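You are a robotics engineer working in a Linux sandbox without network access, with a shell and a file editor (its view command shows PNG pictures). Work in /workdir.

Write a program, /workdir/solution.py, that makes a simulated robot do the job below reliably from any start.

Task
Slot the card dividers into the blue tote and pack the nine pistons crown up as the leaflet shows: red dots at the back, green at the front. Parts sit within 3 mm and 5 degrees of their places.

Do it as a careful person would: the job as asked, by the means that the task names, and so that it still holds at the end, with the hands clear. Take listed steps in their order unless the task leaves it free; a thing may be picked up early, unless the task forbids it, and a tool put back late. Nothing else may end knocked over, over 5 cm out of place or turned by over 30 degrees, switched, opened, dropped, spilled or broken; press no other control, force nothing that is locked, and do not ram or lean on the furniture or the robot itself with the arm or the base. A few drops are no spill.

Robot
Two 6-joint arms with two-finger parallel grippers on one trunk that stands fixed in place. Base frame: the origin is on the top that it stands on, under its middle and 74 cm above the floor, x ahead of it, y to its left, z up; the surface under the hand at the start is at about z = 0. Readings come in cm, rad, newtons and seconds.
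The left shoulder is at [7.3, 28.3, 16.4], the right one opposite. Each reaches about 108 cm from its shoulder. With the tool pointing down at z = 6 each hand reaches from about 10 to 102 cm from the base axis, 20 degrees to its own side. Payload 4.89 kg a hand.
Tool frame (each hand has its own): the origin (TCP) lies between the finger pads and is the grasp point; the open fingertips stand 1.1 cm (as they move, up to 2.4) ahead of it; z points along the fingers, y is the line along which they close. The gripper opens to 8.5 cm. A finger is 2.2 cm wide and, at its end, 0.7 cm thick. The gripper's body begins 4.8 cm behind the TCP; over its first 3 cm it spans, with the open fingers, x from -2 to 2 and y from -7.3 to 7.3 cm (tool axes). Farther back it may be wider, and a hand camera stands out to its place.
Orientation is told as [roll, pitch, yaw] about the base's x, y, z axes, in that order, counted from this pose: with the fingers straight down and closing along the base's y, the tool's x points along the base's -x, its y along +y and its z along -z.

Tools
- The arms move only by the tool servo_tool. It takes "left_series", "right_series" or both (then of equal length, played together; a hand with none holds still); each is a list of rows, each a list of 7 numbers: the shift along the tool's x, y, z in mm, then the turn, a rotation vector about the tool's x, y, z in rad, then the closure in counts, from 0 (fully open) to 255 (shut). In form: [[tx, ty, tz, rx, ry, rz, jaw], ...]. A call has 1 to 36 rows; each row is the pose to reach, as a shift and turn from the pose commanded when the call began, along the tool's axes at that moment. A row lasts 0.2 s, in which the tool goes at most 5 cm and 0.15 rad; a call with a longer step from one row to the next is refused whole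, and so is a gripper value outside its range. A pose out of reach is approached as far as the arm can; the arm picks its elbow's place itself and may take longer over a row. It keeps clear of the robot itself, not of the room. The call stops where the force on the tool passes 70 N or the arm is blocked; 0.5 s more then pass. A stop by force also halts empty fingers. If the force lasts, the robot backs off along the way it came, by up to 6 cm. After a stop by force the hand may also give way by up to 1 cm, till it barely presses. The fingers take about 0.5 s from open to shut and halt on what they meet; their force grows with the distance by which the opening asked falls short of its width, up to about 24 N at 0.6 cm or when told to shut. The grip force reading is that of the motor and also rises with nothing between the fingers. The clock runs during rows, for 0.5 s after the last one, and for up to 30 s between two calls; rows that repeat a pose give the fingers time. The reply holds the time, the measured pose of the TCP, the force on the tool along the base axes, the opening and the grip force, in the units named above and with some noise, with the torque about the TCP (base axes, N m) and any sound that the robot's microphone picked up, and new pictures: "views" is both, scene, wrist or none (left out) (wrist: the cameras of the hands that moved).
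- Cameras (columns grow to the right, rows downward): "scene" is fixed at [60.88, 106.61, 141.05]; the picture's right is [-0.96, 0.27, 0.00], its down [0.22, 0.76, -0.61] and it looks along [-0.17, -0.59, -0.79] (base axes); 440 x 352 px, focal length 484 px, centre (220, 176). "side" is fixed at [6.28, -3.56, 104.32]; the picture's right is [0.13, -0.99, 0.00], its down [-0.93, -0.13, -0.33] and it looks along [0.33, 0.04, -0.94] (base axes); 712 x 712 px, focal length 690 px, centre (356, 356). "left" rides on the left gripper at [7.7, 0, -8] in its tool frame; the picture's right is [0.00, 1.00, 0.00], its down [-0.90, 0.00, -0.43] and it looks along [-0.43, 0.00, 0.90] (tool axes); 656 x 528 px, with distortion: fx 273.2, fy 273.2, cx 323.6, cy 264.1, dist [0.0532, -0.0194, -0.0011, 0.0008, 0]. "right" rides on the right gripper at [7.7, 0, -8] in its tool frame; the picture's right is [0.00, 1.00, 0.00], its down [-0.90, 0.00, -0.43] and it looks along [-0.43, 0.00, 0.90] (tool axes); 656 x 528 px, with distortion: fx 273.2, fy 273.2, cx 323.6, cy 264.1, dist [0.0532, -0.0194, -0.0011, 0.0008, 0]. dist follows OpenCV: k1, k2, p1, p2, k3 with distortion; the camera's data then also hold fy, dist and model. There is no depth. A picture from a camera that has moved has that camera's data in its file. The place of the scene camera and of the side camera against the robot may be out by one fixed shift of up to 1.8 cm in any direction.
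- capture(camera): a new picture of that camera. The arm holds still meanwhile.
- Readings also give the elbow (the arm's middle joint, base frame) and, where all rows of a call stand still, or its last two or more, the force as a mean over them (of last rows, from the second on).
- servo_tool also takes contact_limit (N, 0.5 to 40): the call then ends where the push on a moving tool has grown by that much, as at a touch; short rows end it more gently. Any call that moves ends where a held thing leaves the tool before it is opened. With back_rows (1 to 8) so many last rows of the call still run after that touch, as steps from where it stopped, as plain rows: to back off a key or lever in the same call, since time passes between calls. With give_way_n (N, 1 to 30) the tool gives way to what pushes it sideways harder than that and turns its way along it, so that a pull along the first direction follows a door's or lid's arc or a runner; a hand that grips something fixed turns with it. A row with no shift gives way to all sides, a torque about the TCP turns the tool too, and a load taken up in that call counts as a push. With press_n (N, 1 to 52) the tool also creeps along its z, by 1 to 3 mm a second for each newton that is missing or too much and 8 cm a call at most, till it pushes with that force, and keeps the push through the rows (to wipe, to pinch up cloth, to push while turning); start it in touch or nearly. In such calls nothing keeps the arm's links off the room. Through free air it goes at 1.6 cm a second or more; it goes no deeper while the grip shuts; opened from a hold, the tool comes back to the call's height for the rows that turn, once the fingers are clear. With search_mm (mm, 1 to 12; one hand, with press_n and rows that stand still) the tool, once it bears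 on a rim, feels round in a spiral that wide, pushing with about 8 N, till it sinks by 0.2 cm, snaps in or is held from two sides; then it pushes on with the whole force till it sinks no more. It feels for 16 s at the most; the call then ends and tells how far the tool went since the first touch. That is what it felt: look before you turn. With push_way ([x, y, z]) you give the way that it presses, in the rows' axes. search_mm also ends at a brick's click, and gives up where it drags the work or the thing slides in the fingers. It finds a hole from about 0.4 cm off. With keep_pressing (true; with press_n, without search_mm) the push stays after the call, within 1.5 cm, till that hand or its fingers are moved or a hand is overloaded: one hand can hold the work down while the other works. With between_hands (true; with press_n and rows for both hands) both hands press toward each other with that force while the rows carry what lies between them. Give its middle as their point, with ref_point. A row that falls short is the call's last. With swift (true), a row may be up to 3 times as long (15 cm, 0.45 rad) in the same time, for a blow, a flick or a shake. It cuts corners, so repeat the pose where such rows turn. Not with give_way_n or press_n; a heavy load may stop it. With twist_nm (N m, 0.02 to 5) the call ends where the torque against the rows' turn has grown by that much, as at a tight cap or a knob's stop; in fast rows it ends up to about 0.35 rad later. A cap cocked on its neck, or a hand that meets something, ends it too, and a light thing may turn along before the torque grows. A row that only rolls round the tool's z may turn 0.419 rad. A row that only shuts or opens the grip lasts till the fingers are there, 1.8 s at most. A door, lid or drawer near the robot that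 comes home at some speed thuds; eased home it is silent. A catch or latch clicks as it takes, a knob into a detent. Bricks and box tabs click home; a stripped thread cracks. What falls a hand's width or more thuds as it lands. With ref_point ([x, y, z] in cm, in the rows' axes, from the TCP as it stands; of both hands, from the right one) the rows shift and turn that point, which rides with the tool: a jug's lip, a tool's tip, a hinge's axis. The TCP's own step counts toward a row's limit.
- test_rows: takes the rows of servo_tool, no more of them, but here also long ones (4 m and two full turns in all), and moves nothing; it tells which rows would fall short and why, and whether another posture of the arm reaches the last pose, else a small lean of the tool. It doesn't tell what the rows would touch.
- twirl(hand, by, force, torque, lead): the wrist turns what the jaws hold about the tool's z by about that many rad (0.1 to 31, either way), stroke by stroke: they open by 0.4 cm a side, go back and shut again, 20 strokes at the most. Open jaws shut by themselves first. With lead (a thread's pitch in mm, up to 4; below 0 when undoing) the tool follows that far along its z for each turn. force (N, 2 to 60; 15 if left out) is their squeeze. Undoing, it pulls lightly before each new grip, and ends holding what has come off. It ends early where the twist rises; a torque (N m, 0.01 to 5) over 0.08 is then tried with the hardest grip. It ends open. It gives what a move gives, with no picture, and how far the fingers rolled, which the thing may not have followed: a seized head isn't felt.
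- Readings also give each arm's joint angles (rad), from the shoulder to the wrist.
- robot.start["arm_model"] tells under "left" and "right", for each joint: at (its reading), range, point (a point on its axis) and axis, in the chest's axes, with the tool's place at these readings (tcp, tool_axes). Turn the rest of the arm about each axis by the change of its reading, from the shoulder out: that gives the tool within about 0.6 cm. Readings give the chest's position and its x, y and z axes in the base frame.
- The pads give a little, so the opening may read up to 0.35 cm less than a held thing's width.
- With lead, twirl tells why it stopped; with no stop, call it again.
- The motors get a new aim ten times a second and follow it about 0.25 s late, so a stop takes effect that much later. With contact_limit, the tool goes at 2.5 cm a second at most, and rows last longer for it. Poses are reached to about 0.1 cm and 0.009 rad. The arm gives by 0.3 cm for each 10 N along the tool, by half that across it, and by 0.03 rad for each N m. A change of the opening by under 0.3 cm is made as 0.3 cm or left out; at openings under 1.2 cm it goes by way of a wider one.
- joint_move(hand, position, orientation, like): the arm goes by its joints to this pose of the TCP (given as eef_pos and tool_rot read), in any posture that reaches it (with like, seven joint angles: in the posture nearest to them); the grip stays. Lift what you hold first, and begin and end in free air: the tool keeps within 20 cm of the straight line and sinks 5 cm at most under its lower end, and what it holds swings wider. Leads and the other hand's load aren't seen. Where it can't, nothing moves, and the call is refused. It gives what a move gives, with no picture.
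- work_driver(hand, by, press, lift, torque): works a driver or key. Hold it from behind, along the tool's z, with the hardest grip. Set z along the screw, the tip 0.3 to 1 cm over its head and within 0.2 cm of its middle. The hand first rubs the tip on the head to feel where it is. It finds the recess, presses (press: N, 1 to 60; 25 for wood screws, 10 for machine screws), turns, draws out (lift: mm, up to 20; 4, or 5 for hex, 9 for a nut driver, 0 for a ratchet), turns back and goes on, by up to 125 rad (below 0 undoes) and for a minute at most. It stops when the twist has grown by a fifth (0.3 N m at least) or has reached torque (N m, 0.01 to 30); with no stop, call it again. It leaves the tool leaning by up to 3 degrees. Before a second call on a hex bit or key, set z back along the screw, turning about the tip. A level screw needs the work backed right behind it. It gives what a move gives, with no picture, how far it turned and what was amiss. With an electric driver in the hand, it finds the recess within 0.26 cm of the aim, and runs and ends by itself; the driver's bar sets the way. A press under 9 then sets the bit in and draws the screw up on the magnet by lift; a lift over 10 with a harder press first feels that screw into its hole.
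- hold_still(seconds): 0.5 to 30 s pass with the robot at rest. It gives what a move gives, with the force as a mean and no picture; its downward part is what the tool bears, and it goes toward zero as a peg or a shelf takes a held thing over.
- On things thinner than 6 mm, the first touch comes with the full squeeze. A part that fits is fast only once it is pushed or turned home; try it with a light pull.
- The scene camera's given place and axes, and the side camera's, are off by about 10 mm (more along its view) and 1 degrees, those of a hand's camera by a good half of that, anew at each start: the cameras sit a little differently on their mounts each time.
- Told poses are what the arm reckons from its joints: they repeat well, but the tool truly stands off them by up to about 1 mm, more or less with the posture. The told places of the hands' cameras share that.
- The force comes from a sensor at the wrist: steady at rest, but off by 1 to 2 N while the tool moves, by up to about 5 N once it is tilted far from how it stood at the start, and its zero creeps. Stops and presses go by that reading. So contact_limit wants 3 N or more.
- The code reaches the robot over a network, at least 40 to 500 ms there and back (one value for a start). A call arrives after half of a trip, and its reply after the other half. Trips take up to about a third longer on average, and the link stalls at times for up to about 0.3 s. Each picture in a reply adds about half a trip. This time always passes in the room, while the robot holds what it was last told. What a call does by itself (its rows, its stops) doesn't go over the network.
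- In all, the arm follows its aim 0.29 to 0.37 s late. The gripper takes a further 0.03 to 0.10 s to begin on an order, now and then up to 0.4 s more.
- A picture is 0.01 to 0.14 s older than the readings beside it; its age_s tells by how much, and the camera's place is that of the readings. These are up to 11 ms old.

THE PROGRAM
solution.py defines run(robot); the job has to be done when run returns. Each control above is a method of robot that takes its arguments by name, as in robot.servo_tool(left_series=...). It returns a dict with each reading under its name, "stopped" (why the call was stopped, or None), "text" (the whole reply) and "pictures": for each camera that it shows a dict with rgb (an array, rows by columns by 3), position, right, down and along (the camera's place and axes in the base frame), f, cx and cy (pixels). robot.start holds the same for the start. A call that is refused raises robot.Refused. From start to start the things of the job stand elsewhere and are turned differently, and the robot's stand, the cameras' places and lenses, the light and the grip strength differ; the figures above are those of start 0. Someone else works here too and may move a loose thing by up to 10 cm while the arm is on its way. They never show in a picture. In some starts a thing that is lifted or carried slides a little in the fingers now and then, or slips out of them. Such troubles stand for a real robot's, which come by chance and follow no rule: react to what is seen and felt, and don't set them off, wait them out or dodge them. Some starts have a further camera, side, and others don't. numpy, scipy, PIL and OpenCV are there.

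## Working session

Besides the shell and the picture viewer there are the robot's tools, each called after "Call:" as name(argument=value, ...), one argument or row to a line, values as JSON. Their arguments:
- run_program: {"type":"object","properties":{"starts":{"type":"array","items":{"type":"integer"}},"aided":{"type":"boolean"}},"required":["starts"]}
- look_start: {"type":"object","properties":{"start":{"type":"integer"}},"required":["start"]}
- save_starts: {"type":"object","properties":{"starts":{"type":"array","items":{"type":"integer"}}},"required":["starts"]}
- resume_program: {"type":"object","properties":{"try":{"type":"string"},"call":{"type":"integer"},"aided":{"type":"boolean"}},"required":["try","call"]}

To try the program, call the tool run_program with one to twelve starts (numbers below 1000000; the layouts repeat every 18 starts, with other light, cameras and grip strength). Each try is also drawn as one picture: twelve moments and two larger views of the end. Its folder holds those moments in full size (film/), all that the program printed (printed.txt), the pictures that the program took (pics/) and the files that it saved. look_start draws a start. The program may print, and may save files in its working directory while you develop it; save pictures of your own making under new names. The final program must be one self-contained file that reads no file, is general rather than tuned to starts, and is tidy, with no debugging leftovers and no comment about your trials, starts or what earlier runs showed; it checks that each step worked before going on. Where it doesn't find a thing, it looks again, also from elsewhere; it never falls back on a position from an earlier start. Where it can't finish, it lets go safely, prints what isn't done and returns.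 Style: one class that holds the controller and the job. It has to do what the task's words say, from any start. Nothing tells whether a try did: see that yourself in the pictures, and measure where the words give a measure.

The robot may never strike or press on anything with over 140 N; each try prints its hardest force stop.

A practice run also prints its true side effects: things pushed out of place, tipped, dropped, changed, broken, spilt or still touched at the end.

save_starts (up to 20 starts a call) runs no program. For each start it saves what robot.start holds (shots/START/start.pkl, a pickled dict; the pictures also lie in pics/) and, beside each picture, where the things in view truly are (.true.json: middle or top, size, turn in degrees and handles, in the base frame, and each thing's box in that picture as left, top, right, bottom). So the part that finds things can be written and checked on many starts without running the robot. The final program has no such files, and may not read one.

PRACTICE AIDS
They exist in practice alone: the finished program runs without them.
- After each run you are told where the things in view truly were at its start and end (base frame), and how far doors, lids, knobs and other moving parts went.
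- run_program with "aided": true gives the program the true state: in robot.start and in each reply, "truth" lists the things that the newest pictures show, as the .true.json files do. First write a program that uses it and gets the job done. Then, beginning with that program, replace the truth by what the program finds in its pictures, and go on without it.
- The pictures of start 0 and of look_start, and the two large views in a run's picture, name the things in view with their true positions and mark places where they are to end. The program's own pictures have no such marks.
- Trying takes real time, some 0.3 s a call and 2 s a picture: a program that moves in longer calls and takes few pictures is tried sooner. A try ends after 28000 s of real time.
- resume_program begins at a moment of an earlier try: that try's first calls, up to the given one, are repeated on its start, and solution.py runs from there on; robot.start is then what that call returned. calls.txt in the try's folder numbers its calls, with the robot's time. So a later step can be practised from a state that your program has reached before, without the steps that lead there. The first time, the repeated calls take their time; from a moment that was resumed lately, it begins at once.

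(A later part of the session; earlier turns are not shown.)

```bash
cd /workdir && ls -la . dev runs && cat dev/main.py
```

```text
.:
total 64
drwxr-xr-x  7 agent agent  4096 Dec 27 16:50 .
drwxr-xr-x 22 root  root   4096 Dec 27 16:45 ..
drwxr-xr-x  2 agent agent  4096 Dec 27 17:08 dev
drwxr-xr-x  2 agent agent  4096 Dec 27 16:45 pics
drwxr-xr-x  7 agent agent  4096 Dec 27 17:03 runs
drwxr-xr-x 20 agent agent  4096 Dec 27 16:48 shots
-rw-r--r--  1 agent agent 36800 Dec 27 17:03 solution.py
drwxr-xr-x  3 agent agent  4096 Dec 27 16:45 start0

dev:
total 11812
drwxr-xr-x 2 agent agent    4096 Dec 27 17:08 .
drwxr-xr-x 7 agent agent    4096 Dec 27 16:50 ..
-rw-r--r-- 1 agent agent 1380958 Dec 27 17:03 a.png
-rw-r--r-- 1 agent agent 1824097 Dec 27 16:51 b.png
-rw-r--r-- 1 agent agent    1355 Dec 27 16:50 base.py
-rw-r--r-- 1 agent agent     176 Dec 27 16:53 cal0.npy
-rw-r--r-- 1 agent agent    2583 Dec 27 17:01 debug.py
-rw-r--r-- 1 agent agent    1771 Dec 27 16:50 e1.py
-rw-r--r-- 1 agent agent    2235 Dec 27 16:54 e2.py
-rw-r--r-- 1 agent agent    1003 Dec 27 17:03 e3.py
-rw-r--r-- 1 agent agent   33214 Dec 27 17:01 main.py
-rw-r--r-- 1 agent agent     656 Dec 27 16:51 mont.py
-rw-r--r-- 1 agent agent    1283 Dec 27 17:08 replay.py
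-rw-r--r-- 1 agent agent 2171225 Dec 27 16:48 scene0.png
-rw-r--r-- 1 agent agent 2206779 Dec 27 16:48 scene1.png
-rw-r--r-- 1 agent agent 2152988 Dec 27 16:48 side0.png
-rw-r--r-- 1 agent agent 2244149 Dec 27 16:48 side1.png
-rw-r--r-- 1 agent agent    2072 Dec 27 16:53 t1.py
-rw-r--r-- 1 agent agent    2448 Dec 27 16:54 t2.py
-rw-r--r-- 1 agent agent    1833 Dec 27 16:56 t3.py
-rw-r--r-- 1 agent agent    1354 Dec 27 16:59 t4.py
-rw-r--r-- 1 agent agent     503 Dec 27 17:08 t5.py
-rw-r--r-- 1 agent agent    1545 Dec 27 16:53 v0.py

runs:
total 28
drwxr-xr-x 7 agent agent 4096 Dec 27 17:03 .
drwxr-xr-x 7 agent agent 4096 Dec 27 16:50 ..
drwxr-xr-x 3 agent agent 4096 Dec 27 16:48 002_start6
drwxr-xr-x 4 agent agent 4096 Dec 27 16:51 003_start0
drwxr-xr-x 4 agent agent 4096 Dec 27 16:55 004_start0
drwxr-xr-x 4 agent agent 4096 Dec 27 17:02 005_start0
drwxr-xr-x 4 agent agent 4096 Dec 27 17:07 006_start0
"""Slot four card dividers into the blue tote and pack nine graded pistons.

Lengths are in cm, angles in rad. A pose is [x, y, z, roll, pitch, yaw]; a hand
with no roll or pitch points straight down. Everything is found with the hand
cameras, whose mounts are first calibrated on the tote's outline.
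"""
from itertools import product
from types import SimpleNamespace

import cv2
import numpy as np
from scipy import ndimage
from scipy.optimize import least_squares
from scipy.spatial import ConvexHull
from scipy.spatial.transform import Rotation

# The robot.
SIDE = {"left": 1, "right": -1}
TOOL_AXES = np.array([-1.0, 1.0, -1.0])     # the tool's axes in the hand's upright frame
WRIST_OFFSET = 13.3                         # from the plane of an arm to its tool
CAMERA_OFFSET = 7.7
OPENINGS = [0.0, 1.04, 2.12, 4.15, 5.51, 6.23, 7.25, 8.53]
JAW_COUNTS = [255, 225, 190, 130, 90, 70, 40, 0]
TIP_AHEAD = [2.40, 2.41, 2.39, 2.23, 1.99, 1.84, 1.53, 1.08]
WIDE_OPEN = 8.53
FINGER_HALF = 1.1
CARRY_Z = 12.5
SURVEY_Z = 38.0

# The parts.
TOTE_HALF, RIM_HALF, RIM_Z, FLOOR_Z = 9.85, 10.15, 3.8, 0.3
CELL = 6.4
CARD_HALF, CARD_HEIGHT, CARD_THICK, CARD_REST_Z = 9.4, 3.4, 0.3, 4.0
PISTON_RADIUS, PISTON_HEIGHT, DOT_RADIUS = 2.8, 4.8, 1.85
ROWS = {"red": CELL, "yellow": 0.0, "green": -CELL}     # along the tote, front to back

# Hue range, least saturation and the channel weights that set a colour off from grey.
COLOURS = {
    "blue": (207, 240, 0.30, (-1, 0, 1)),
    "card": (17, 43, 0.28, (1, 0, -1)),
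    "red": (-20, 14, 0.28, (1, -1, 0)),
    "yellow": (40, 64, 0.28, (0.5, 0.5, -1)),
    "green": (100, 160, 0.28, (-1, 1, 0)),
}


def wrap(angle, period=2 * np.pi):
    return (angle + period / 2) % period - period / 2


def bearing(angle):
    return np.array([np.cos(angle), np.sin(angle)])


def level(xy, z, yaw=0.0):
    return np.array([xy[0], xy[1], z, 0.0, 0.0, yaw])


def matrix(pose):
    frame = np.eye(4)
    frame[:3, :3] = Rotation.from_euler("xyz", pose[3:]).as_matrix()
    frame[:3, 3] = pose[:3]
    return frame


def pose_of(frame):
    return np.r_[frame[:3, 3], Rotation.from_matrix(frame[:3, :3]).as_euler("xyz")]


def transform(frame, points):
    return np.asarray(points, float) @ frame[:3, :3].T + frame[:3, 3]


def rounded_square(half, radius, z):
    return [[*((half - radius) * np.sqrt(2) * bearing((k + 0.5) * np.pi / 2)
               + radius * bearing((k + j / 3) * np.pi / 2)), z]
            for k in range(4) for j in range(4)]


# Convex outlines. The origin is the middle of the tote's foot (x towards its back),
# of a divider's top edge (x along it), and of a piston's crown.
TOTE_SHAPE = np.array(rounded_square(RIM_HALF, 0.7, RIM_Z) + rounded_square(RIM_HALF, 0.7, 3.5)
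                      + rounded_square(TOTE_HALF, 0.4, 0.0))
CARD_SHAPE = np.array([[end * (CARD_HALF - inset), face * CARD_THICK / 2, -drop]
                       for end in (-1, 1) for face in (-1, 1)
                       for inset, drop in ((0.25, 0), (0, 0.25), (0, CARD_HEIGHT - 0.25),
                                           (0.25, CARD_HEIGHT))])
DOT_SHAPE = np.array([[*(DOT_RADIUS * bearing(k * np.pi / 24)), 0.0] for k in range(48)])


class TotePacker:
    """Drives one arm at a time while the other waits folded up over its base."""

    def __init__(self, robot):
        self.robot = robot
        self.state = robot.start
        self.base = {hand: np.array(robot.start["arm_model"][hand]["point"][0][:2])
                     for hand in SIDE}
        self.jaw = {hand: 0 for hand in SIDE}
        self.hand = None
        self.mounts = {}
        self.tote = None
        self.pistons = []
        self.rest = None
        self.held = None

    # ------------------------------------------------------------------ motion

    def heading(self, xy):
        """Direction of the working arm's plane when its tool is over xy."""
        dx, dy = xy[:2] - self.base[self.hand]
        swing = np.arcsin(min(1.0, WRIST_OFFSET / np.hypot(dx, dy)))
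        return np.arctan2(dy, dx) + SIDE[self.hand] * swing

    def unwound(self, pose):
        """The pose with its yaw counted the way the last wrist joint can turn."""
        pose = np.array(pose, float)
        heading = self.heading(pose)
        pose[5] = heading + wrap(pose[5] - heading)
        return pose

    def pose(self):
        return self.unwound([*self.state[self.hand + "_eef_pos"],
                             *self.state[self.hand + "_tool_rot"]])

    def opening(self):
        return self.state[self.hand + "_opening"]

    def path(self, waypoints):
        """Poses, one a row, that ease from each waypoint to the next."""
        here, poses = self.pose(), []
        for goal in map(self.unwound, waypoints):
            step = goal - here
            count = int(max(np.linalg.norm(step[:3]) / 3.0, np.linalg.norm(step[3:]) / 0.09)) + 2
            shares = np.arange(1, count + 1) / count
            poses += [here + step * s * s * (3 - 2 * s) for s in shares] + [goal]
            here = goal
        return poses

    def series(self, poses):
        """The rows that take the working hand through these poses."""
        back = np.linalg.inv(matrix(self.pose()))
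        rows = []
        for pose in poses:
            step = back @ matrix(pose)
            turn = Rotation.from_matrix(step[:3, :3]).as_rotvec()
            row = np.r_[10 * step[:3, 3] * TOOL_AXES, turn * TOOL_AXES]
            rows.append(row.tolist() + [self.jaw[self.hand]])
        return {self.hand + "_series": rows}

    def set_jaw(self, opening):
        self.jaw[self.hand] = int(round(np.interp(opening, OPENINGS, JAW_COUNTS)))

    def can_reach(self, *waypoints):
        if any(abs(self.unwound(pose)[5] - self.heading(pose)) > 2.8 for pose in waypoints):
            return False
        poses = self.path(waypoints)
        picks = np.unique(np.linspace(0, len(poses) - 1, 30).round().astype(int))
        reply = self.robot.test_rows(**self.series([poses[k] for k in picks]))
        return "fall short" not in reply["text"]

    def go(self, *waypoints, opening=None):
        """Move through free air and check that the hand arrived."""
        if opening is not None:
            self.set_jaw(opening)
        poses = self.path(waypoints)
        poses.append(poses[-1])
        while poses:
            turned = np.abs(np.array(poses)[:36, 5] - self.pose()[5]) > 2.8
            count = int(np.argmax(turned)) if turned.any() else 36
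            self.state = self.robot.servo_tool(**self.series(poses[:count]))
            if self.state["stopped"]:
                raise RuntimeError(f"a move was stopped: {self.state['stopped']}")
            poses = poses[count:]
        miss = self.pose() - self.unwound(waypoints[-1])
        if np.linalg.norm(miss[:3]) > 0.6 or np.abs(wrap(miss[3:])).max() > 0.04:
            raise RuntimeError(f"the {self.hand} hand fell short of its goal")

    def go_to_any(self, poses, opening=None):
        """Go to the first of these poses that the arm can reach; tell whether there was one."""
        for pose in poses:
            if self.can_reach(pose):
                self.go(pose, opening=opening)
                return True
        return False

    def feel(self, goal, step, force):
        """Move straight to the goal but stop at a touch; tell whether there was one."""
        here = self.pose()
        way = self.unwound(goal) - here
        count = int(np.clip(np.ceil(np.linalg.norm(way[:3]) / step), 1, 35))
        poses = [here + way * min(1.0, k / count) for k in range(1, count + 2)]
        self.state = self.robot.servo_tool(**self.series(poses), contact_limit=force)
        return bool(self.state["stopped"])

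    def work_jaw(self, opening):
        self.set_jaw(opening)
        self.state = self.robot.servo_tool(**{
            self.hand + "_series": [[0, 0, 0, 0, 0, 0, self.jaw[self.hand]]] * 3})

    def raised(self, z, pose=None):
        pose = self.pose() if pose is None else np.array(pose, float)
        pose[2] = max(pose[2], z)
        return pose

    def hub(self, z):
        """A pose over the working arm's own half of the table."""
        xy = np.array([32.0, 20.0 * SIDE[self.hand]])
        return level(xy, z, self.heading(xy))

    def park(self):
        """Stand the working arm up, with its shoulder turned away from the table."""
        heading = -1.2 * SIDE[self.hand]
        xy = (self.base[self.hand] + 20 * bearing(heading)
              + WRIST_OFFSET * bearing(heading - SIDE[self.hand] * np.pi / 2))
        self.go(self.hub(SURVEY_Z), self.hub(60.0), level(xy, 72.0, heading), opening=WIDE_OPEN)

    def use(self, hand):
        """Make this hand the working one."""
        if hand != self.hand:
            self.park()
            self.hand = hand
            self.go(self.hub(60.0), self.hub(SURVEY_Z))
        if hand not in self.mounts:
            self.calibrate()
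            self.survey()

    # ------------------------------------------------------------------ vision

    def look(self):
        """A white-balanced picture from the working hand."""
        picture = self.robot.capture(camera=self.hand)["pictures"][self.hand]
        rgb = picture["rgb"].astype(np.float32)
        pixels = rgb[::4, ::4].reshape(-1, 3)
        top = pixels.max(axis=1)
        grey = pixels[(top > 70) & (top < 245) & (pixels.min(axis=1) > 0.72 * top)]
        if len(grey) > 100:
            rgb /= np.median(grey / grey.mean(axis=1, keepdims=True), axis=0)
        told = np.eye(4)
        axes = np.array([picture["right"], picture["down"], picture["along"]]).T
        told[:3, :3] = Rotation.from_matrix(axes).as_matrix()
        told[:3, 3] = picture["position"]
        lens = np.array([[picture["f"], 0, picture["cx"] - 0.5],
                         [0, picture.get("fy", picture["f"]), picture["cy"] - 0.5], [0, 0, 1]])
        return SimpleNamespace(
            rgb=rgb, hsv=cv2.cvtColor(cv2.GaussianBlur(rgb, (0, 0), 0.6), cv2.COLOR_RGB2HSV),
            lens=lens, dist=np.array(picture.get("dist", np.zeros(5)), float), told=told,
            camera=told @ matrix(self.mounts.get(self.hand, np.zeros(6))), hand=matrix(self.pose()))

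    @staticmethod
    def project(view, points):
        local = (np.asarray(points, float) - view.camera[:3, 3]) @ view.camera[:3, :3]
        x, y = (local[:, :2] / np.maximum(local[:, 2:], 0.1)).T
        k1, k2, p1, p2, k3 = view.dist
        r2 = np.minimum(x * x + y * y, 3.0)
        radial = 1 + r2 * (k1 + r2 * (k2 + r2 * k3))
        bent = np.c_[x * radial + 2 * p1 * x * y + p2 * (r2 + 2 * x * x),
                     y * radial + 2 * p2 * x * y + p1 * (r2 + 2 * y * y)]
        return bent * np.diag(view.lens)[:2] + view.lens[:2, 2]

    @staticmethod
    def sample(image, pixels):
        return ndimage.map_coordinates(image, [pixels[..., 1], pixels[..., 0]], order=1,
                                       mode="nearest")

    @staticmethod
    def in_picture(view, pixels, margin=3):
        size = np.array(view.rgb.shape[1::-1])
        return ((pixels >= margin) & (pixels <= size - 1 - margin)).all(axis=-1)

    @staticmethod
    def mask(view, colour):
        low, high, saturation, _ = COLOURS[colour]
        return (((view.hsv[..., 0] - low) % 360 <= high - low) & (view.hsv[..., 1] > saturation)
                & (view.hsv[..., 2] > 32)).astype(np.float32)

    @staticmethod
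    def tint(view, colour):
        return view.rgb @ np.float32(COLOURS[colour][3])

    def blobs(self, view, colour, z, gap, beside_tote=False):
        """Patches of a colour as points on the level z; those within the gap are joined."""
        rows, columns = np.nonzero(self.mask(view, colour))
        if len(rows) < 20:
            return []
        flat = cv2.undistortPoints(np.c_[columns, rows].astype(float)[:, None], view.lens,
                                   view.dist)[:, 0]
        rays = np.c_[flat, np.ones(len(flat))] @ view.camera[:3, :3].T
        rays = rays[rays[:, 2] < -0.2]
        points = view.camera[:2, 3] + rays[:, :2] * (z - view.camera[2, 3]) / rays[:, 2:]
        points = points[(points[:, 0] > -5) & (np.abs(points) < 70).all(axis=1)]
        if beside_tote:
            points = points[self.off_tote(points) > 0]
        cells = ((points + 70) * 5).astype(int)
        grid = np.zeros((700, 700), np.uint8)
        grid[cells[:, 0], cells[:, 1]] = 1
        width = int(gap * 5) + 1
        labels = ndimage.label(cv2.dilate(grid, np.ones((width, width), np.uint8)),
                               np.ones((3, 3)))[0][cells[:, 0], cells[:, 1]]
        found = [points[labels == k] for k in np.nonzero(np.bincount(labels) >= 20)[0]]
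        return sorted(found, key=len, reverse=True)

    @staticmethod
    def box(points):
        """Middle, length, width and direction of the least rectangle round the points."""
        middle, (length, width), degrees = cv2.minAreaRect(points.astype(np.float32))
        if width > length:
< truncated lines 355-455 >
...SURVEY_Z, 0, pitch, 0])
                for x, y, pitch in ((36, 0, 0.3), (38, 28, 0.3), (36, -24, 0.3), (44, 0, 0.1))]

    def search_tote(self):
        for pose in self.overviews():
            if self.go_to_any([pose]) and self.spot_tote(self.look()):
                return
        raise RuntimeError("the tote is not in sight")

    def measure_tote(self, yaw=None):
        """Measure the tote from over its middle; look from higher up if it has been moved."""
        yaw = self.pose()[5] if yaw is None else yaw
        for _ in range(3):
            self.go(level(self.tote, CARRY_Z + 2, yaw))
            view = self.look()
            if self.fit_tote(view, self.tote):
                return view
            self.go(level(self.tote, SURVEY_Z, yaw))
            if not self.spot_tote(self.look()):
                self.search_tote()
        raise RuntimeError("the tote's outline is not clear")

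    def calibrate(self):
        """Find how the working hand's camera really sits, from several views of the tote."""
        for _ in range(3):
            self.search_tote()
            views = []
            for ahead, z, yaw in ((3, 34, 0), (0, 19, 1.5), (6, 16, 0), (0, 19, -1.5)):
                if self.go_to_any([level(self.tote[:2] + [ahead, 0], z, yaw)], WIDE_OPEN):
                    views.append(self.look())
            if len(views) < 3:
                continue
            mount, tote = np.zeros(6), self.tote
            for reach in (40, 20, 6, 2):
                traces = [self.trace(view, TOTE_SHAPE, "blue", matrix(tote), reach)
                          for view in views]

                def misses(x):
                    for view in views:
                        view.camera = view.told @ matrix(x[:6])
                    frame = matrix(level(x[6:8], 0.0, x[8]))
                    return [self.misfit(view, frame, t) for view, t in zip(views, traces)]

                x = least_squares(lambda x: np.concatenate(misses(x) + [x[:3] / 3, x[3:6] * 30]),
                                  np.r_[mount, tote[[0, 1, 5]]], loss="cauchy", f_scale=reach / 4,
                                  x_scale=[1, 1, 1, 0.05, 0.05, 0.05, 1, 1, 0.1], max_nfev=40).x
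                mount, tote, left = x[:6], level(x[6:8], 0.0, x[8]), misses(x)
            if all((np.abs(m) < 1).sum() > 0.5 * t[3] > 50 for m, t in zip(left, traces)):
                self.mounts[self.hand], self.tote = mount, tote
                return
        raise RuntimeError(f"the {self.hand} camera could not be calibrated")

    def find_front(self):
        """Turn the tote's frame so that its front is the wall that bears the label."""
        for quarter in (0, 2, 1, 3) * 2:
            self.fit_tote(self.look(), self.tote)
            wall = self.tote + [0, 0, 0, 0, 0, quarter * np.pi / 2]
            eye = wall[:2] - (TOTE_HALF + 8) * bearing(wall[5])
            poses = [level(eye + CAMERA_OFFSET * bearing(wall[5] + turn), 18.0, wall[5] + turn)
                     for turn in (0, 0.8, -0.8, 1.5, -1.5)]
            if not self.go_to_any(poses):
                continue
            view = self.look()
            if not self.fit_tote(view, self.tote):
                self.measure_tote()
                continue
            wall = self.tote + [0, 0, 0, 0, 0, quarter * np.pi / 2]
            blue, shares = self.mask(view, "blue"), []
            for span in (np.linspace(-2.5, 2.5, 21), np.r_[-8:-5:0.3, 5:8:0.3]):
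                spots = [[-TOTE_HALF, y, z] for y in span for z in (1.2, 1.5, 1.8)]
                pixels = self.project(view, transform(matrix(wall), spots))
                shares.append(self.sample(blue, pixels).mean())
            if shares[0] < 0.35 and shares[1] > 0.6:
                self.tote = wall
                return
        raise RuntimeError("the tote's FRONT label is not in sight")

    def see_pistons(self, view, z=PISTON_HEIGHT):
        """The upright pistons in this picture whose crowns are at the height z."""
        found = []
        for colour in ROWS:
            for points in self.blobs(view, colour, z, 0.3):
                middle, length, width, _ = self.box(points)
                if not 1.2 * DOT_RADIUS < width <= length < 2.4 * DOT_RADIUS:
                    continue
                pose, _, share = self.fit(view, DOT_SHAPE, colour, level(middle, z),
                                          [1, 1, 0.1, 0, 0, 0], 6)
                if share > 0.6 and abs(pose[2] - z) < 0.5:
                    found.append(SimpleNamespace(colour=colour, pose=pose))
        return found

    def note_pistons(self, view):
        """Bring the list of loose pistons up to date; return those in this picture."""
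        seen = [p for p in self.see_pistons(view) if self.off_tote(p.pose) > 0]
        self.pistons = seen + [p for p in self.pistons if all(
            np.linalg.norm(p.pose[:2] - q.pose[:2]) > 4 for q in seen)]
        return seen

    def note_rest(self, view):
        """Note where the dividers stand outside the tote."""
        for points in self.blobs(view, "card", CARD_REST_Z, 3.4, beside_tote=True):
            middle, length, width, yaw = self.box(points)
            if 2 * CARD_HALF - 2 < length < 2 * CARD_HALF + 3 and width < 15:
                self.rest = level(middle, CARD_REST_Z, yaw)
                return

    def survey(self):
        for pose in self.overviews()[:3]:
            if self.go_to_any([pose], WIDE_OPEN):
                view = self.look()
                self.note_pistons(view)
                self.note_rest(view)

    def see_dividers(self, view):
        """The dividers that stand in the rest, and whether their notches point up."""
        found = []
        tint = self.tint(view, "card")
        for points in self.blobs(view, "card", CARD_REST_Z, 0.8, beside_tote=True):
            middle, length, width, yaw = self.box(points)
            if abs(length - 2 * CARD_HALF) > 1.5 or width > 3.5:
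                continue
            across = bearing(yaw + np.pi / 2)
            across *= np.sign((middle - view.camera[:2, 3]) @ across)
            guess = level(middle + across * (width - CARD_THICK) / 2, CARD_REST_Z, yaw)
            pose, _, share = self.fit(view, CARD_SHAPE, "card", guess, [1, 1, 0, 0.02, 0, 0.1], 5)
            if share < 0.4:
                continue

            def edge_tint(places):
                pixels = self.project(view, transform(matrix(pose), [[x, 0, 0] for x in places]))
                return self.sample(tint, pixels)

            plain = np.median(edge_tint(np.linspace(-7, 7, 29)))
            dips = [edge_tint(np.linspace(-0.5, 0.5, 21) + x).min() for x in (-CELL / 2, CELL / 2)]
            found.append(SimpleNamespace(pose=pose, notches_up=max(dips) < 0.72 * plain))
        return found

    # ------------------------------------------------------------------ handling

    def see_held(self, view):
        """Measure how the held part sits in the fingers."""
        held = self.held
        if abs(self.opening() - held.width) > 0.4:
            raise RuntimeError("the part has left the fingers")
        pose, matched, _ = self.fit(view, held.shape, held.colour, held.pose, held.spread, 14,
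                                    view.hand)
        if len(matched) < 28:
            raise RuntimeError("the held part is not where it should be")
        held.pose = pose

    def hand_for(self, goal):
        """The hand's pose that puts the held part at the goal."""
        return pose_of(matrix(goal) @ np.linalg.inv(matrix(self.held.pose)))

    def take(self, part, shape, colour, width, spread):
        """Shut the fingers on a part, check the grip and lift it."""
        self.work_jaw(0.0 if width < 1 else width - 1.2)
        sits = pose_of(np.linalg.inv(matrix(self.pose())) @ matrix(part))
        sits[1] = 0.0
        self.held = SimpleNamespace(pose=sits, shape=shape, colour=colour, width=width,
                                    spread=spread)
        self.see_held(self.look())
        self.go(self.raised(CARRY_Z))

    def let_go(self, opening):
        self.work_jaw(opening)
        self.held = None
        self.go(self.raised(CARRY_Z))

    def lower_into_tote(self, goal, height):
        """Feel the held part down until it stands on the tote's floor."""
        seated = self.hand_for(goal)
        above = seated + [0, 0, RIM_Z - FLOOR_Z + 0.5, 0, 0, 0]
        self.go(self.raised(CARRY_Z, seated), above)
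        touched = self.feel(seated - [0, 0, 0.3, 0, 0, 0], 0.15, 5)
        proud = self.pose()[2] - seated[2]
        print("lowered", touched, round(proud, 2), self.state[self.hand + "_force"], self.state["stopped"])
        if proud > 0.25:
            raise RuntimeError(f"the part stopped {proud:.1f} cm above the tote's floor")

    # ------------------------------------------------------------------ dividers

    def pick_divider(self, notches_up):
        for _ in range(4):
            if self.rest is None:
                self.survey()
                continue
            self.go(level(self.rest[:2] + 2 * bearing(self.rest[5]), 16.0, self.rest[5]),
                    opening=WIDE_OPEN)
            dividers = [d.pose for d in self.see_dividers(self.look()) if d.notches_up == notches_up]
            if not dividers:
                self.rest = None
                continue
            card = min(dividers, key=self.off_tote)
            grasp = level(card[:2] - bearing(card[5]), CARD_REST_Z + 0.3, card[5])
            self.go(self.raised(8.0, grasp), opening=1.8)
            card, matched, _ = self.fit(self.look(), CARD_SHAPE, "card", card, [0.3, 0.3, 0, 0.02, 0, 0.03], 5)
            if len(matched) < 40:
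                self.go(self.raised(CARRY_Z))
                continue
            grasp = level(card[:2] - bearing(card[5]), CARD_REST_Z + 0.3, card[5])
            if self.feel(grasp, 0.3, 5):
                self.go(self.raised(CARRY_Z))
                continue
            self.take(card, CARD_SHAPE, "card", CARD_THICK, [0.5, 0.1, 0.3, 0.005, 0.05, 0.01])
            return
        raise RuntimeError("no divider of that kind could be taken")

    def slot_divider(self, lengthwise, offset):
        self.pick_divider(notches_up=lengthwise)
        turn = 0.0 if lengthwise else np.pi / 2
        heading = self.heading(self.tote)
        yaw = heading + wrap(self.tote[5] + turn - heading, np.pi)
        self.see_held(self.measure_tote(yaw))
        x, y = (0.0, offset) if lengthwise else (offset, 0.0)
        goal = self.in_tote(x, y, FLOOR_Z + CARD_HEIGHT, turn)
        goal[5] = yaw + wrap(goal[5] - yaw, np.pi)
        self.lower_into_tote(goal, CARD_HEIGHT)
        self.let_go(1.6)

    # ------------------------------------------------------------------- pistons

    def grasps(self, piston):
        """Poses that take the piston by the top of its flank, the roomiest first."""
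        xy = piston.pose[:2]
        others = np.array([p.pose[:2] for p in self.pistons if p is not piston] + [[1e3, 0]])
        posts = np.array([*self.base.values(), [2.0, 0.0]])
        options = []
        for lean, yaw in product((0.0,), np.arange(-np.pi, np.pi, np.pi / 12)):
            fingers = np.array([xy + bearing(yaw) * a + bearing(yaw + np.pi / 2) * b
                                for a in (-FINGER_HALF, FINGER_HALF) for b in (-4.4, 4.4)])
            room = min(np.linalg.norm(fingers[:, None] - others, axis=2).min() - PISTON_RADIUS,
                       self.off_tote(fingers).min() + 0.8)
            bulk = np.array([xy - 9.5 * bearing(yaw), xy + 7.3 * bearing(yaw + np.pi / 2),
                             xy - 7.3 * bearing(yaw + np.pi / 2)])
            berth = np.linalg.norm(bulk[:, None] - posts, axis=2).min()
            cost = (abs(wrap(yaw - self.heading(self.tote))) * 0.3 - min(room, 2.0)
                    - 0.5 * min(berth, 14.0))
            tips = level(xy, piston.pose[2] - 1.0 + FINGER_HALF * abs(lean), yaw)
            tips[4] = lean
            ahead = np.interp(2 * PISTON_RADIUS, OPENINGS, TIP_AHEAD)
            if room > 0.3:
                options.append((cost, pose_of(matrix(tips) @ matrix(level((0, 0), ahead)))))
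        return [pose for _, pose in sorted(options, key=lambda option: option[0])]

    def hands_for(self, xy):
        near, far = sorted(SIDE, key=lambda hand: np.linalg.norm(xy[:2] - self.base[hand]))
        if np.linalg.norm(xy[:2] - self.base[near]) < 24:
            return [far, near]
        return [near, far]

    def pick_piston(self, colour):
        for _ in range(6):
            loose = [p for p in self.pistons if p.colour == colour]
            if not loose:
                self.survey()
                continue
            piston = min(loose, key=lambda p: (self.hands_for(p.pose)[0] != self.hand,
                                               self.off_tote(p.pose)))
            hand = self.hands_for(piston.pose)[0]
            if hand != self.hand:
                self.use(hand)
                continue
            grasp = next((g for g in self.grasps(piston)
                          if self.can_reach(self.raised(CARRY_Z, g), g)), None)
            if grasp is None:
                raise RuntimeError("no grasp")
            self.go(self.raised(CARRY_Z, grasp), opening=7.2)
            self.pistons.remove(piston)
            seen = [p for p in self.note_pistons(self.look()) if p.colour == colour
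                    and np.linalg.norm(p.pose[:2] - piston.pose[:2]) < 1]
            if not seen:
                continue
            grasp[:2] += seen[0].pose[:2] - piston.pose[:2]
            if self.feel(grasp, 0.4, 5):
                self.go(self.raised(CARRY_Z))
                continue
            self.pistons.remove(seen[0])
            self.take(level(seen[0].pose, PISTON_HEIGHT, grasp[5]), DOT_SHAPE, colour, 2 * PISTON_RADIUS,
                      [0.5, 0.1, 0.3, 0.005, 0.05, 0])
            return
        raise RuntimeError(f"no {colour} piston could be taken")

    def pack_piston(self, colour, offset):
        self.pick_piston(colour)
        heading = self.heading(self.tote)
        yaw = heading + wrap(self.tote[5] + np.pi / 4 - heading, np.pi / 2)
        self.see_held(self.measure_tote(yaw))
        goal = self.in_tote(ROWS[colour], offset, FLOOR_Z + PISTON_HEIGHT)
        goal[5] = yaw
        self.lower_into_tote(goal, PISTON_HEIGHT)
        self.let_go(6.5)

    # ----------------------------------------------------------------------- job

    def run(self):
        for self.hand in ("left", "right"):
            self.go(self.raised(SURVEY_Z))
        self.park()
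        self.hand = "left"
        self.use("left")
        self.measure_tote(0.0)
        self.find_front()
        for lengthwise, offset in product((True, False), (-CELL / 2, CELL / 2)):
            self.slot_divider(lengthwise, offset)
        for colour, offset in product(ROWS, (-CELL, 0.0, CELL)):
            self.pack_piston(colour, offset)
        self.go(self.hub(SURVEY_Z))


def run(robot):
    TotePacker(robot).run()
```

```bash
cd /workdir && cat dev/debug.py && cat dev/replay.py && cat dev/mont.py && cat dev/e3.py
```

```text
# ---- development harness
import pickle as _pk, time as _time, traceback as _tb
np.set_printoptions(precision=3, suppress=True, linewidth=200)
class _Spy:
    def __init__(s, robot): s._r=robot; s.start=robot.start; s.Refused=robot.Refused; s.n=0; s.truth=robot.start.get('truth'); s.log=[]
    def __getattr__(s, name):
        def call(**kw):
            r=getattr(s._r,name)(**kw); s.n+=1
            if name=='capture': s.truth=r.get('truth')
            if r.get('stopped') and 'contact_limit' not in kw: print('   !!',s.n,name,r['stopped'])
            if name=='test_rows' and 'fall short' in r['text']: print('   test',s.n,r['text'][:150])
            for k in r:
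                if 'sound' in k or 'heard' in k: print('   SOUND',s.n,k,r[k])
            s.log.append((s.n,name,kw if name!='test_rows' else None,{k:({c:{a:b for a,b in p.items() if a!='rgb'} for c,p in v.items()} if k=='pictures' else v) for k,v in r.items()}))
            return r
        return call
def _hook(name, after):
    if not hasattr(TotePacker,name): return
    f=getattr(TotePacker,name)
    def g(self,*a,**k):
        try: r=f(self,*a,**k)
        except RuntimeError as e:
            print('   [%d] %s raised %s'%(self.robot.n,name,e)); raise
        m=after(self,r,a)
        if m: print('   [%d] %s:'%(self.robot.n,name),*m)
        return r
    setattr(TotePacker,name,g)
def _true_held(s):
    if not s.robot.truth or s.held is None: return ''
    P=transform(matrix(s.pose())@matrix(s.held.pose),[[0,0,-1.7 if s.held.colour=='card' else -2.4]])[0]
    o=min(s.robot.truth,key=lambda o:np.linalg.norm(np.array(o['centre'])-P))
    return 'err',np.round(P-o['centre'],2),o['name'][:6],o['tilt']
_hook('calibrate',lambda s,r,a:(s.hand,s.mounts[s.hand],s.tote))
_hook('survey',lambda s,r,a:([(p.colour[0],*np.round(p.pose[:2],1).tolist()) for p in s.pistons],s.rest))
_hook('find_front',lambda s,r,a:(s.tote,))
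_hook('measure_tote',lambda s,r,a:(s.tote[[0,1,5]],))
_hook('see_dividers',lambda s,r,a:([(np.round(d.pose[[0,1,5]],2).tolist(),bool(d.notches_up)) for d in r],))
_hook('see_held',lambda s,r,a:(s.hand,s.held.colour,s.held.pose,s.opening(),*_true_held(s)) if s.held else None)
_hook('feel',lambda s,r,a:(r,'short',np.round(s.pose()-s.unwound(a[0]),3),s.state[s.hand+'_force'],s.state[s.hand+'_torque']))
def run(robot):
    spy=_Spy(robot); t=_time.time()
    try: TotePacker(spy).run()
    except Exception: print(_tb.format_exc()[-1500:])
    _pk.dump(spy.log,open('log.pkl','wb'))
    print('real time',round(_time.time()-t),'cpu',round(_time.process_time()),'calls',spy.n)
# offline helper: rebuild views of a run
import sys, glob, json, pickle, importlib.util, numpy as np, cv2
from types import SimpleNamespace as NS
np.set_printoptions(precision=3, suppress=True, linewidth=200)
spec=importlib.util.spec_from_file_location('main','/workdir/dev/main.py'); M=importlib.util.module_from_spec(spec); spec.loader.exec_module(M)
def load(run):
    log=pickle.load(open(run+'/log.pkl','rb')); files=sorted((f for f in glob.glob(run+'/pics/*.png') if not f.split('/')[-1].startswith('000')),key=lambda f:int(f.split('/')[-1].split('_')[0]))
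    caps=[]; st=None
    for n,name,kw,r in log:
        if name=='capture': caps.append(NS(n=n,hand=kw['camera'],r=r,st=st,file=files[len(caps)]))
        elif name!='test_rows': st=r
    mounts={}
    import re
    for l in open(run+'/printed.txt'):
        m=re.search(r'calibrate: (\w+) \[([^\]]*)\]',l)
        if m: mounts[m[1]]=np.array(m[2].split(),float)
    start=pickle.load(open('/workdir/shots/0/start.pkl','rb'))
    P=M.TotePacker(NS(start=start)); P.mounts=mounts
    def view(c):
        pic=dict(c.r['pictures'][c.hand]); pic['rgb']=cv2.imread(c.file)[:,:,::-1]
        P.robot.capture=lambda camera:{'pictures':{c.hand:pic}}; P.hand=c.hand; P.state=c.st
        return P.look()
    return P,caps,view
import sys, cv2, numpy as np
# usage: mont.py cols scale files...
cols=int(sys.argv[1]); sc=float(sys.argv[2]); ims=[]
for f in sys.argv[3:]:
    im=cv2.imread(f); im=cv2.resize(im,None,fx=sc,fy=sc,interpolation=cv2.INTER_AREA if sc<1 else cv2.INTER_CUBIC)
    cv2.putText(im,f.split('/')[-1][:-4],(4,16),0,0.55,(0,255,255),2); ims.append(im)
H=max(i.shape[0] for i in ims); W=max(i.shape[1] for i in ims)
ims=[cv2.copyMakeBorder(i,0,H-i.shape[0],0,W-i.shape[1],cv2.BORDER_CONSTANT) for i in ims]
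while len(ims)%cols: ims.append(np.zeros_like(ims[0]))
cv2.imwrite('/workdir/dev/a.png',np.vstack([np.hstack(ims[i:i+cols]) for i in range(0,len(ims),cols)]))
def _slot(self, lengthwise, offset):
    _take=self.take
    self.take=lambda part,shape,colour,width,spread:_take(part,shape,colour,width,[0.5,0.1,0,0,0,0.01])
    self.pick_divider(notches_up=lengthwise)
    for force in (5,14):
      for dx,dy in ((0,0),(-0.05,0),(0.05,0),(-0.1,0),(0.1,0),(-0.18,0),(0.18,0),(0,0.1),(0,-0.1),(0,0.2),(0,-0.2)):
        self.see_held(self.measure_tote(self.tote[5]))
        goal = self.in_tote(dx, offset+dy, FLOOR_Z + CARD_HEIGHT)
        seated=self.hand_for(goal)
        above = seated + [0, 0, RIM_Z - FLOOR_Z + 0.4, 0, 0, 0]
        self.go(self.raised(9, seated), above)
        touched = self.feel(seated - [0, 0, 0.3, 0, 0, 0], 0.15, force)
        bottom=pose_of(np.linalg.inv(matrix(self.tote))@matrix(self.pose())@matrix(self.held.pose)@matrix(level((0,0),-3.4)))
        print('SWEEP',force,dx,dy,touched,bottom,self.state['left_force'],self.state['left_torque'])
        self.go(self.raised(CARRY_Z))
    raise ValueError
TotePacker.slot_divider=_slot
```

```bash
cd /workdir && sed -n 280,400p dev/main.py
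```

```text
    def blobs(self, view, colour, z, gap, beside_tote=False):
        """Patches of a colour as points on the level z; those within the gap are joined."""
        rows, columns = np.nonzero(self.mask(view, colour))
        if len(rows) < 20:
            return []
        flat = cv2.undistortPoints(np.c_[columns, rows].astype(float)[:, None], view.lens,
                                   view.dist)[:, 0]
        rays = np.c_[flat, np.ones(len(flat))] @ view.camera[:3, :3].T
        rays = rays[rays[:, 2] < -0.2]
        points = view.camera[:2, 3] + rays[:, :2] * (z - view.camera[2, 3]) / rays[:, 2:]
        points = points[(points[:, 0] > -5) & (np.abs(points) < 70).all(axis=1)]
        if beside_tote:
            points = points[self.off_tote(points) > 0]
        cells = ((points + 70) * 5).astype(int)
        grid = np.zeros((700, 700), np.uint8)
        grid[cells[:, 0], cells[:, 1]] = 1
        width = int(gap * 5) + 1
        labels = ndimage.label(cv2.dilate(grid, np.ones((width, width), np.uint8)),
                               np.ones((3, 3)))[0][cells[:, 0], cells[:, 1]]
        found = [points[labels == k] for k in np.nonzero(np.bincount(labels) >= 20)[0]]
        return sorted(found, key=len, reverse=True)

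    @staticmethod
    def box(points):
        """Middle, length, width and direction of the least rectangle round the points."""
        middle, (length, width), degrees = cv2.minAreaRect(points.astype(np.float32))
        if width > length:
            length, width, degrees = width, length, degrees + 90
        return np.array(middle), length, width, wrap(np.radians(degrees), np.pi)

    def trace(self, view, shape, colour, frame, reach):
        """Find the colour's edge within reach (pixels) of the outline of a placed shape.

        Returns the outline's points that have an edge (in the shape's frame), the edge's
        pixels and outward normals, and the number of points that were in the picture.
        """
        offsets = transform(frame, shape) - view.camera[:3, 3]
        ring = ConvexHull(offsets[:, :2] / -offsets[:, 2:]).vertices
        points, along = [], []
        for start, end in zip(shape[ring], shape[np.roll(ring, -1)]):
            count = int(np.linalg.norm(end - start) / 0.3) + 1
            points += [start + (end - start) * (k + 0.5) / count for k in range(count)]
            along += [(end - start) * 0.01 / count] * count
        points = np.array(points)
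        pixels = self.project(view, transform(frame, points))
        tangents = self.project(view, transform(frame, points + along)) - pixels
        normals = tangents[:, ::-1] * [-1, 1] / np.linalg.norm(tangents, axis=1, keepdims=True)
        shown = self.in_picture(view, pixels)

        steps = np.arange(-reach - 2, reach + 2.1, 0.5)
        member = self.sample(self.mask(view, colour),
                             pixels[:, None] + steps[:, None] * normals[:, None]) > 0.5
        runs = np.lib.stride_tricks.sliding_window_view(member, 8, axis=1)
        edges = runs[..., 1:4].all(axis=2) & ~runs[..., 4:].any(axis=2)
        distances = np.where(edges, steps[3:-4] + 0.25, np.inf)
        shift = distances[np.arange(len(points)), np.abs(distances).argmin(axis=1)]
        good = shown & np.isfinite(shift)
        points, normals = points[good], normals[good]
        pixels = pixels[good] + shift[good, None] * normals

        tint, window = self.tint(view, colour), np.linspace(-2, 2, 9)
        for _ in range(3):
            profile = self.sample(tint, pixels[:, None] + window[:, None] * normals[:, None])
            contrast = profile[:, 0] - profile[:, -1]
            filled = (profile - profile[:, -1:]) / np.maximum(contrast, 1)[:, None]
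            inside = (filled[:, 1:] + filled[:, :-1]).sum(axis=1) / 4
            pixels = pixels + np.clip(inside - 2, -1, 1)[:, None] * normals
        good = (contrast > 12) & self.in_picture(view, pixels)
        return points[good], pixels[good], normals[good], int(shown.sum())

    def misfit(self, view, frame, traced):
        points, pixels, normals, _ = traced
        return ((self.project(view, transform(frame, points)) - pixels) * normals).sum(axis=1)

    def fit(self, view, shape, colour, pose, spread, reach=10, parent=np.eye(4)):
        """Fit a shape's pose (within the parent frame) to its outline in the picture.

        spread tells how far each part of the pose may be off; 0 holds it fixed. Returns the
        pose, the outline's points that match, and their share of those in the picture.
        """
        spread = np.array(spread, float)
        free = np.diag(spread)[:, spread > 0]
        change = np.zeros(free.shape[1])
        for within in (reach, reach / 2, 3, 2):
            traced = self.trace(view, shape, colour, parent @ matrix(pose + free @ change), within)
            if len(traced[0]) < 8:
                return pose, traced[0][:0], 0.0

            def misses(c):
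                return self.misfit(view, parent @ matrix(pose + free @ c), traced)

            change = least_squares(lambda c: np.r_[misses(c), 0.3 * c], change, loss="cauchy",
                                   f_scale=within / 5, max_nfev=25).x
        matched = traced[0][np.abs(misses(change)) < 0.8]
        return pose + free @ change, matched, len(matched) / traced[3]

    # ------------------------------------------------------------- finding things

    def off_tote(self, points):
        """How far these points lie outside the tote's rim."""
        local = (np.asarray(points)[..., :2] - self.tote[:2]) @ matrix(self.tote)[:2, :2]
        return np.abs(local).max(axis=-1) - RIM_HALF

    def in_tote(self, x, y, z=0.0, yaw=0.0):
        return pose_of(matrix(self.tote) @ matrix(level((x, y), z, yaw)))

    def fit_tote(self, view, guess, reach=10):
        pose, matched, _ = self.fit(view, TOTE_SHAPE, "blue", guess, [2, 2, 0, 0, 0, 0.2], reach)
        sides = (np.abs(matched[:, :2]) > TOTE_HALF - 0.1).sum(axis=0)
        if sides.min() < 25:
            return False
        self.tote = pose
        return True

    def spot_tote(self, view):
        """Find the tote anywhere in the picture, keeping what is known of its front."""
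        for points in self.blobs(view, "blue", RIM_Z, 0.6)[:4]:
            middle, length, width, yaw = self.box(points)
            if 2 * RIM_HALF - 2 < width and length < 2 * RIM_HALF + 4:
                known = 0.0 if self.tote is None else self.tote[5]
```

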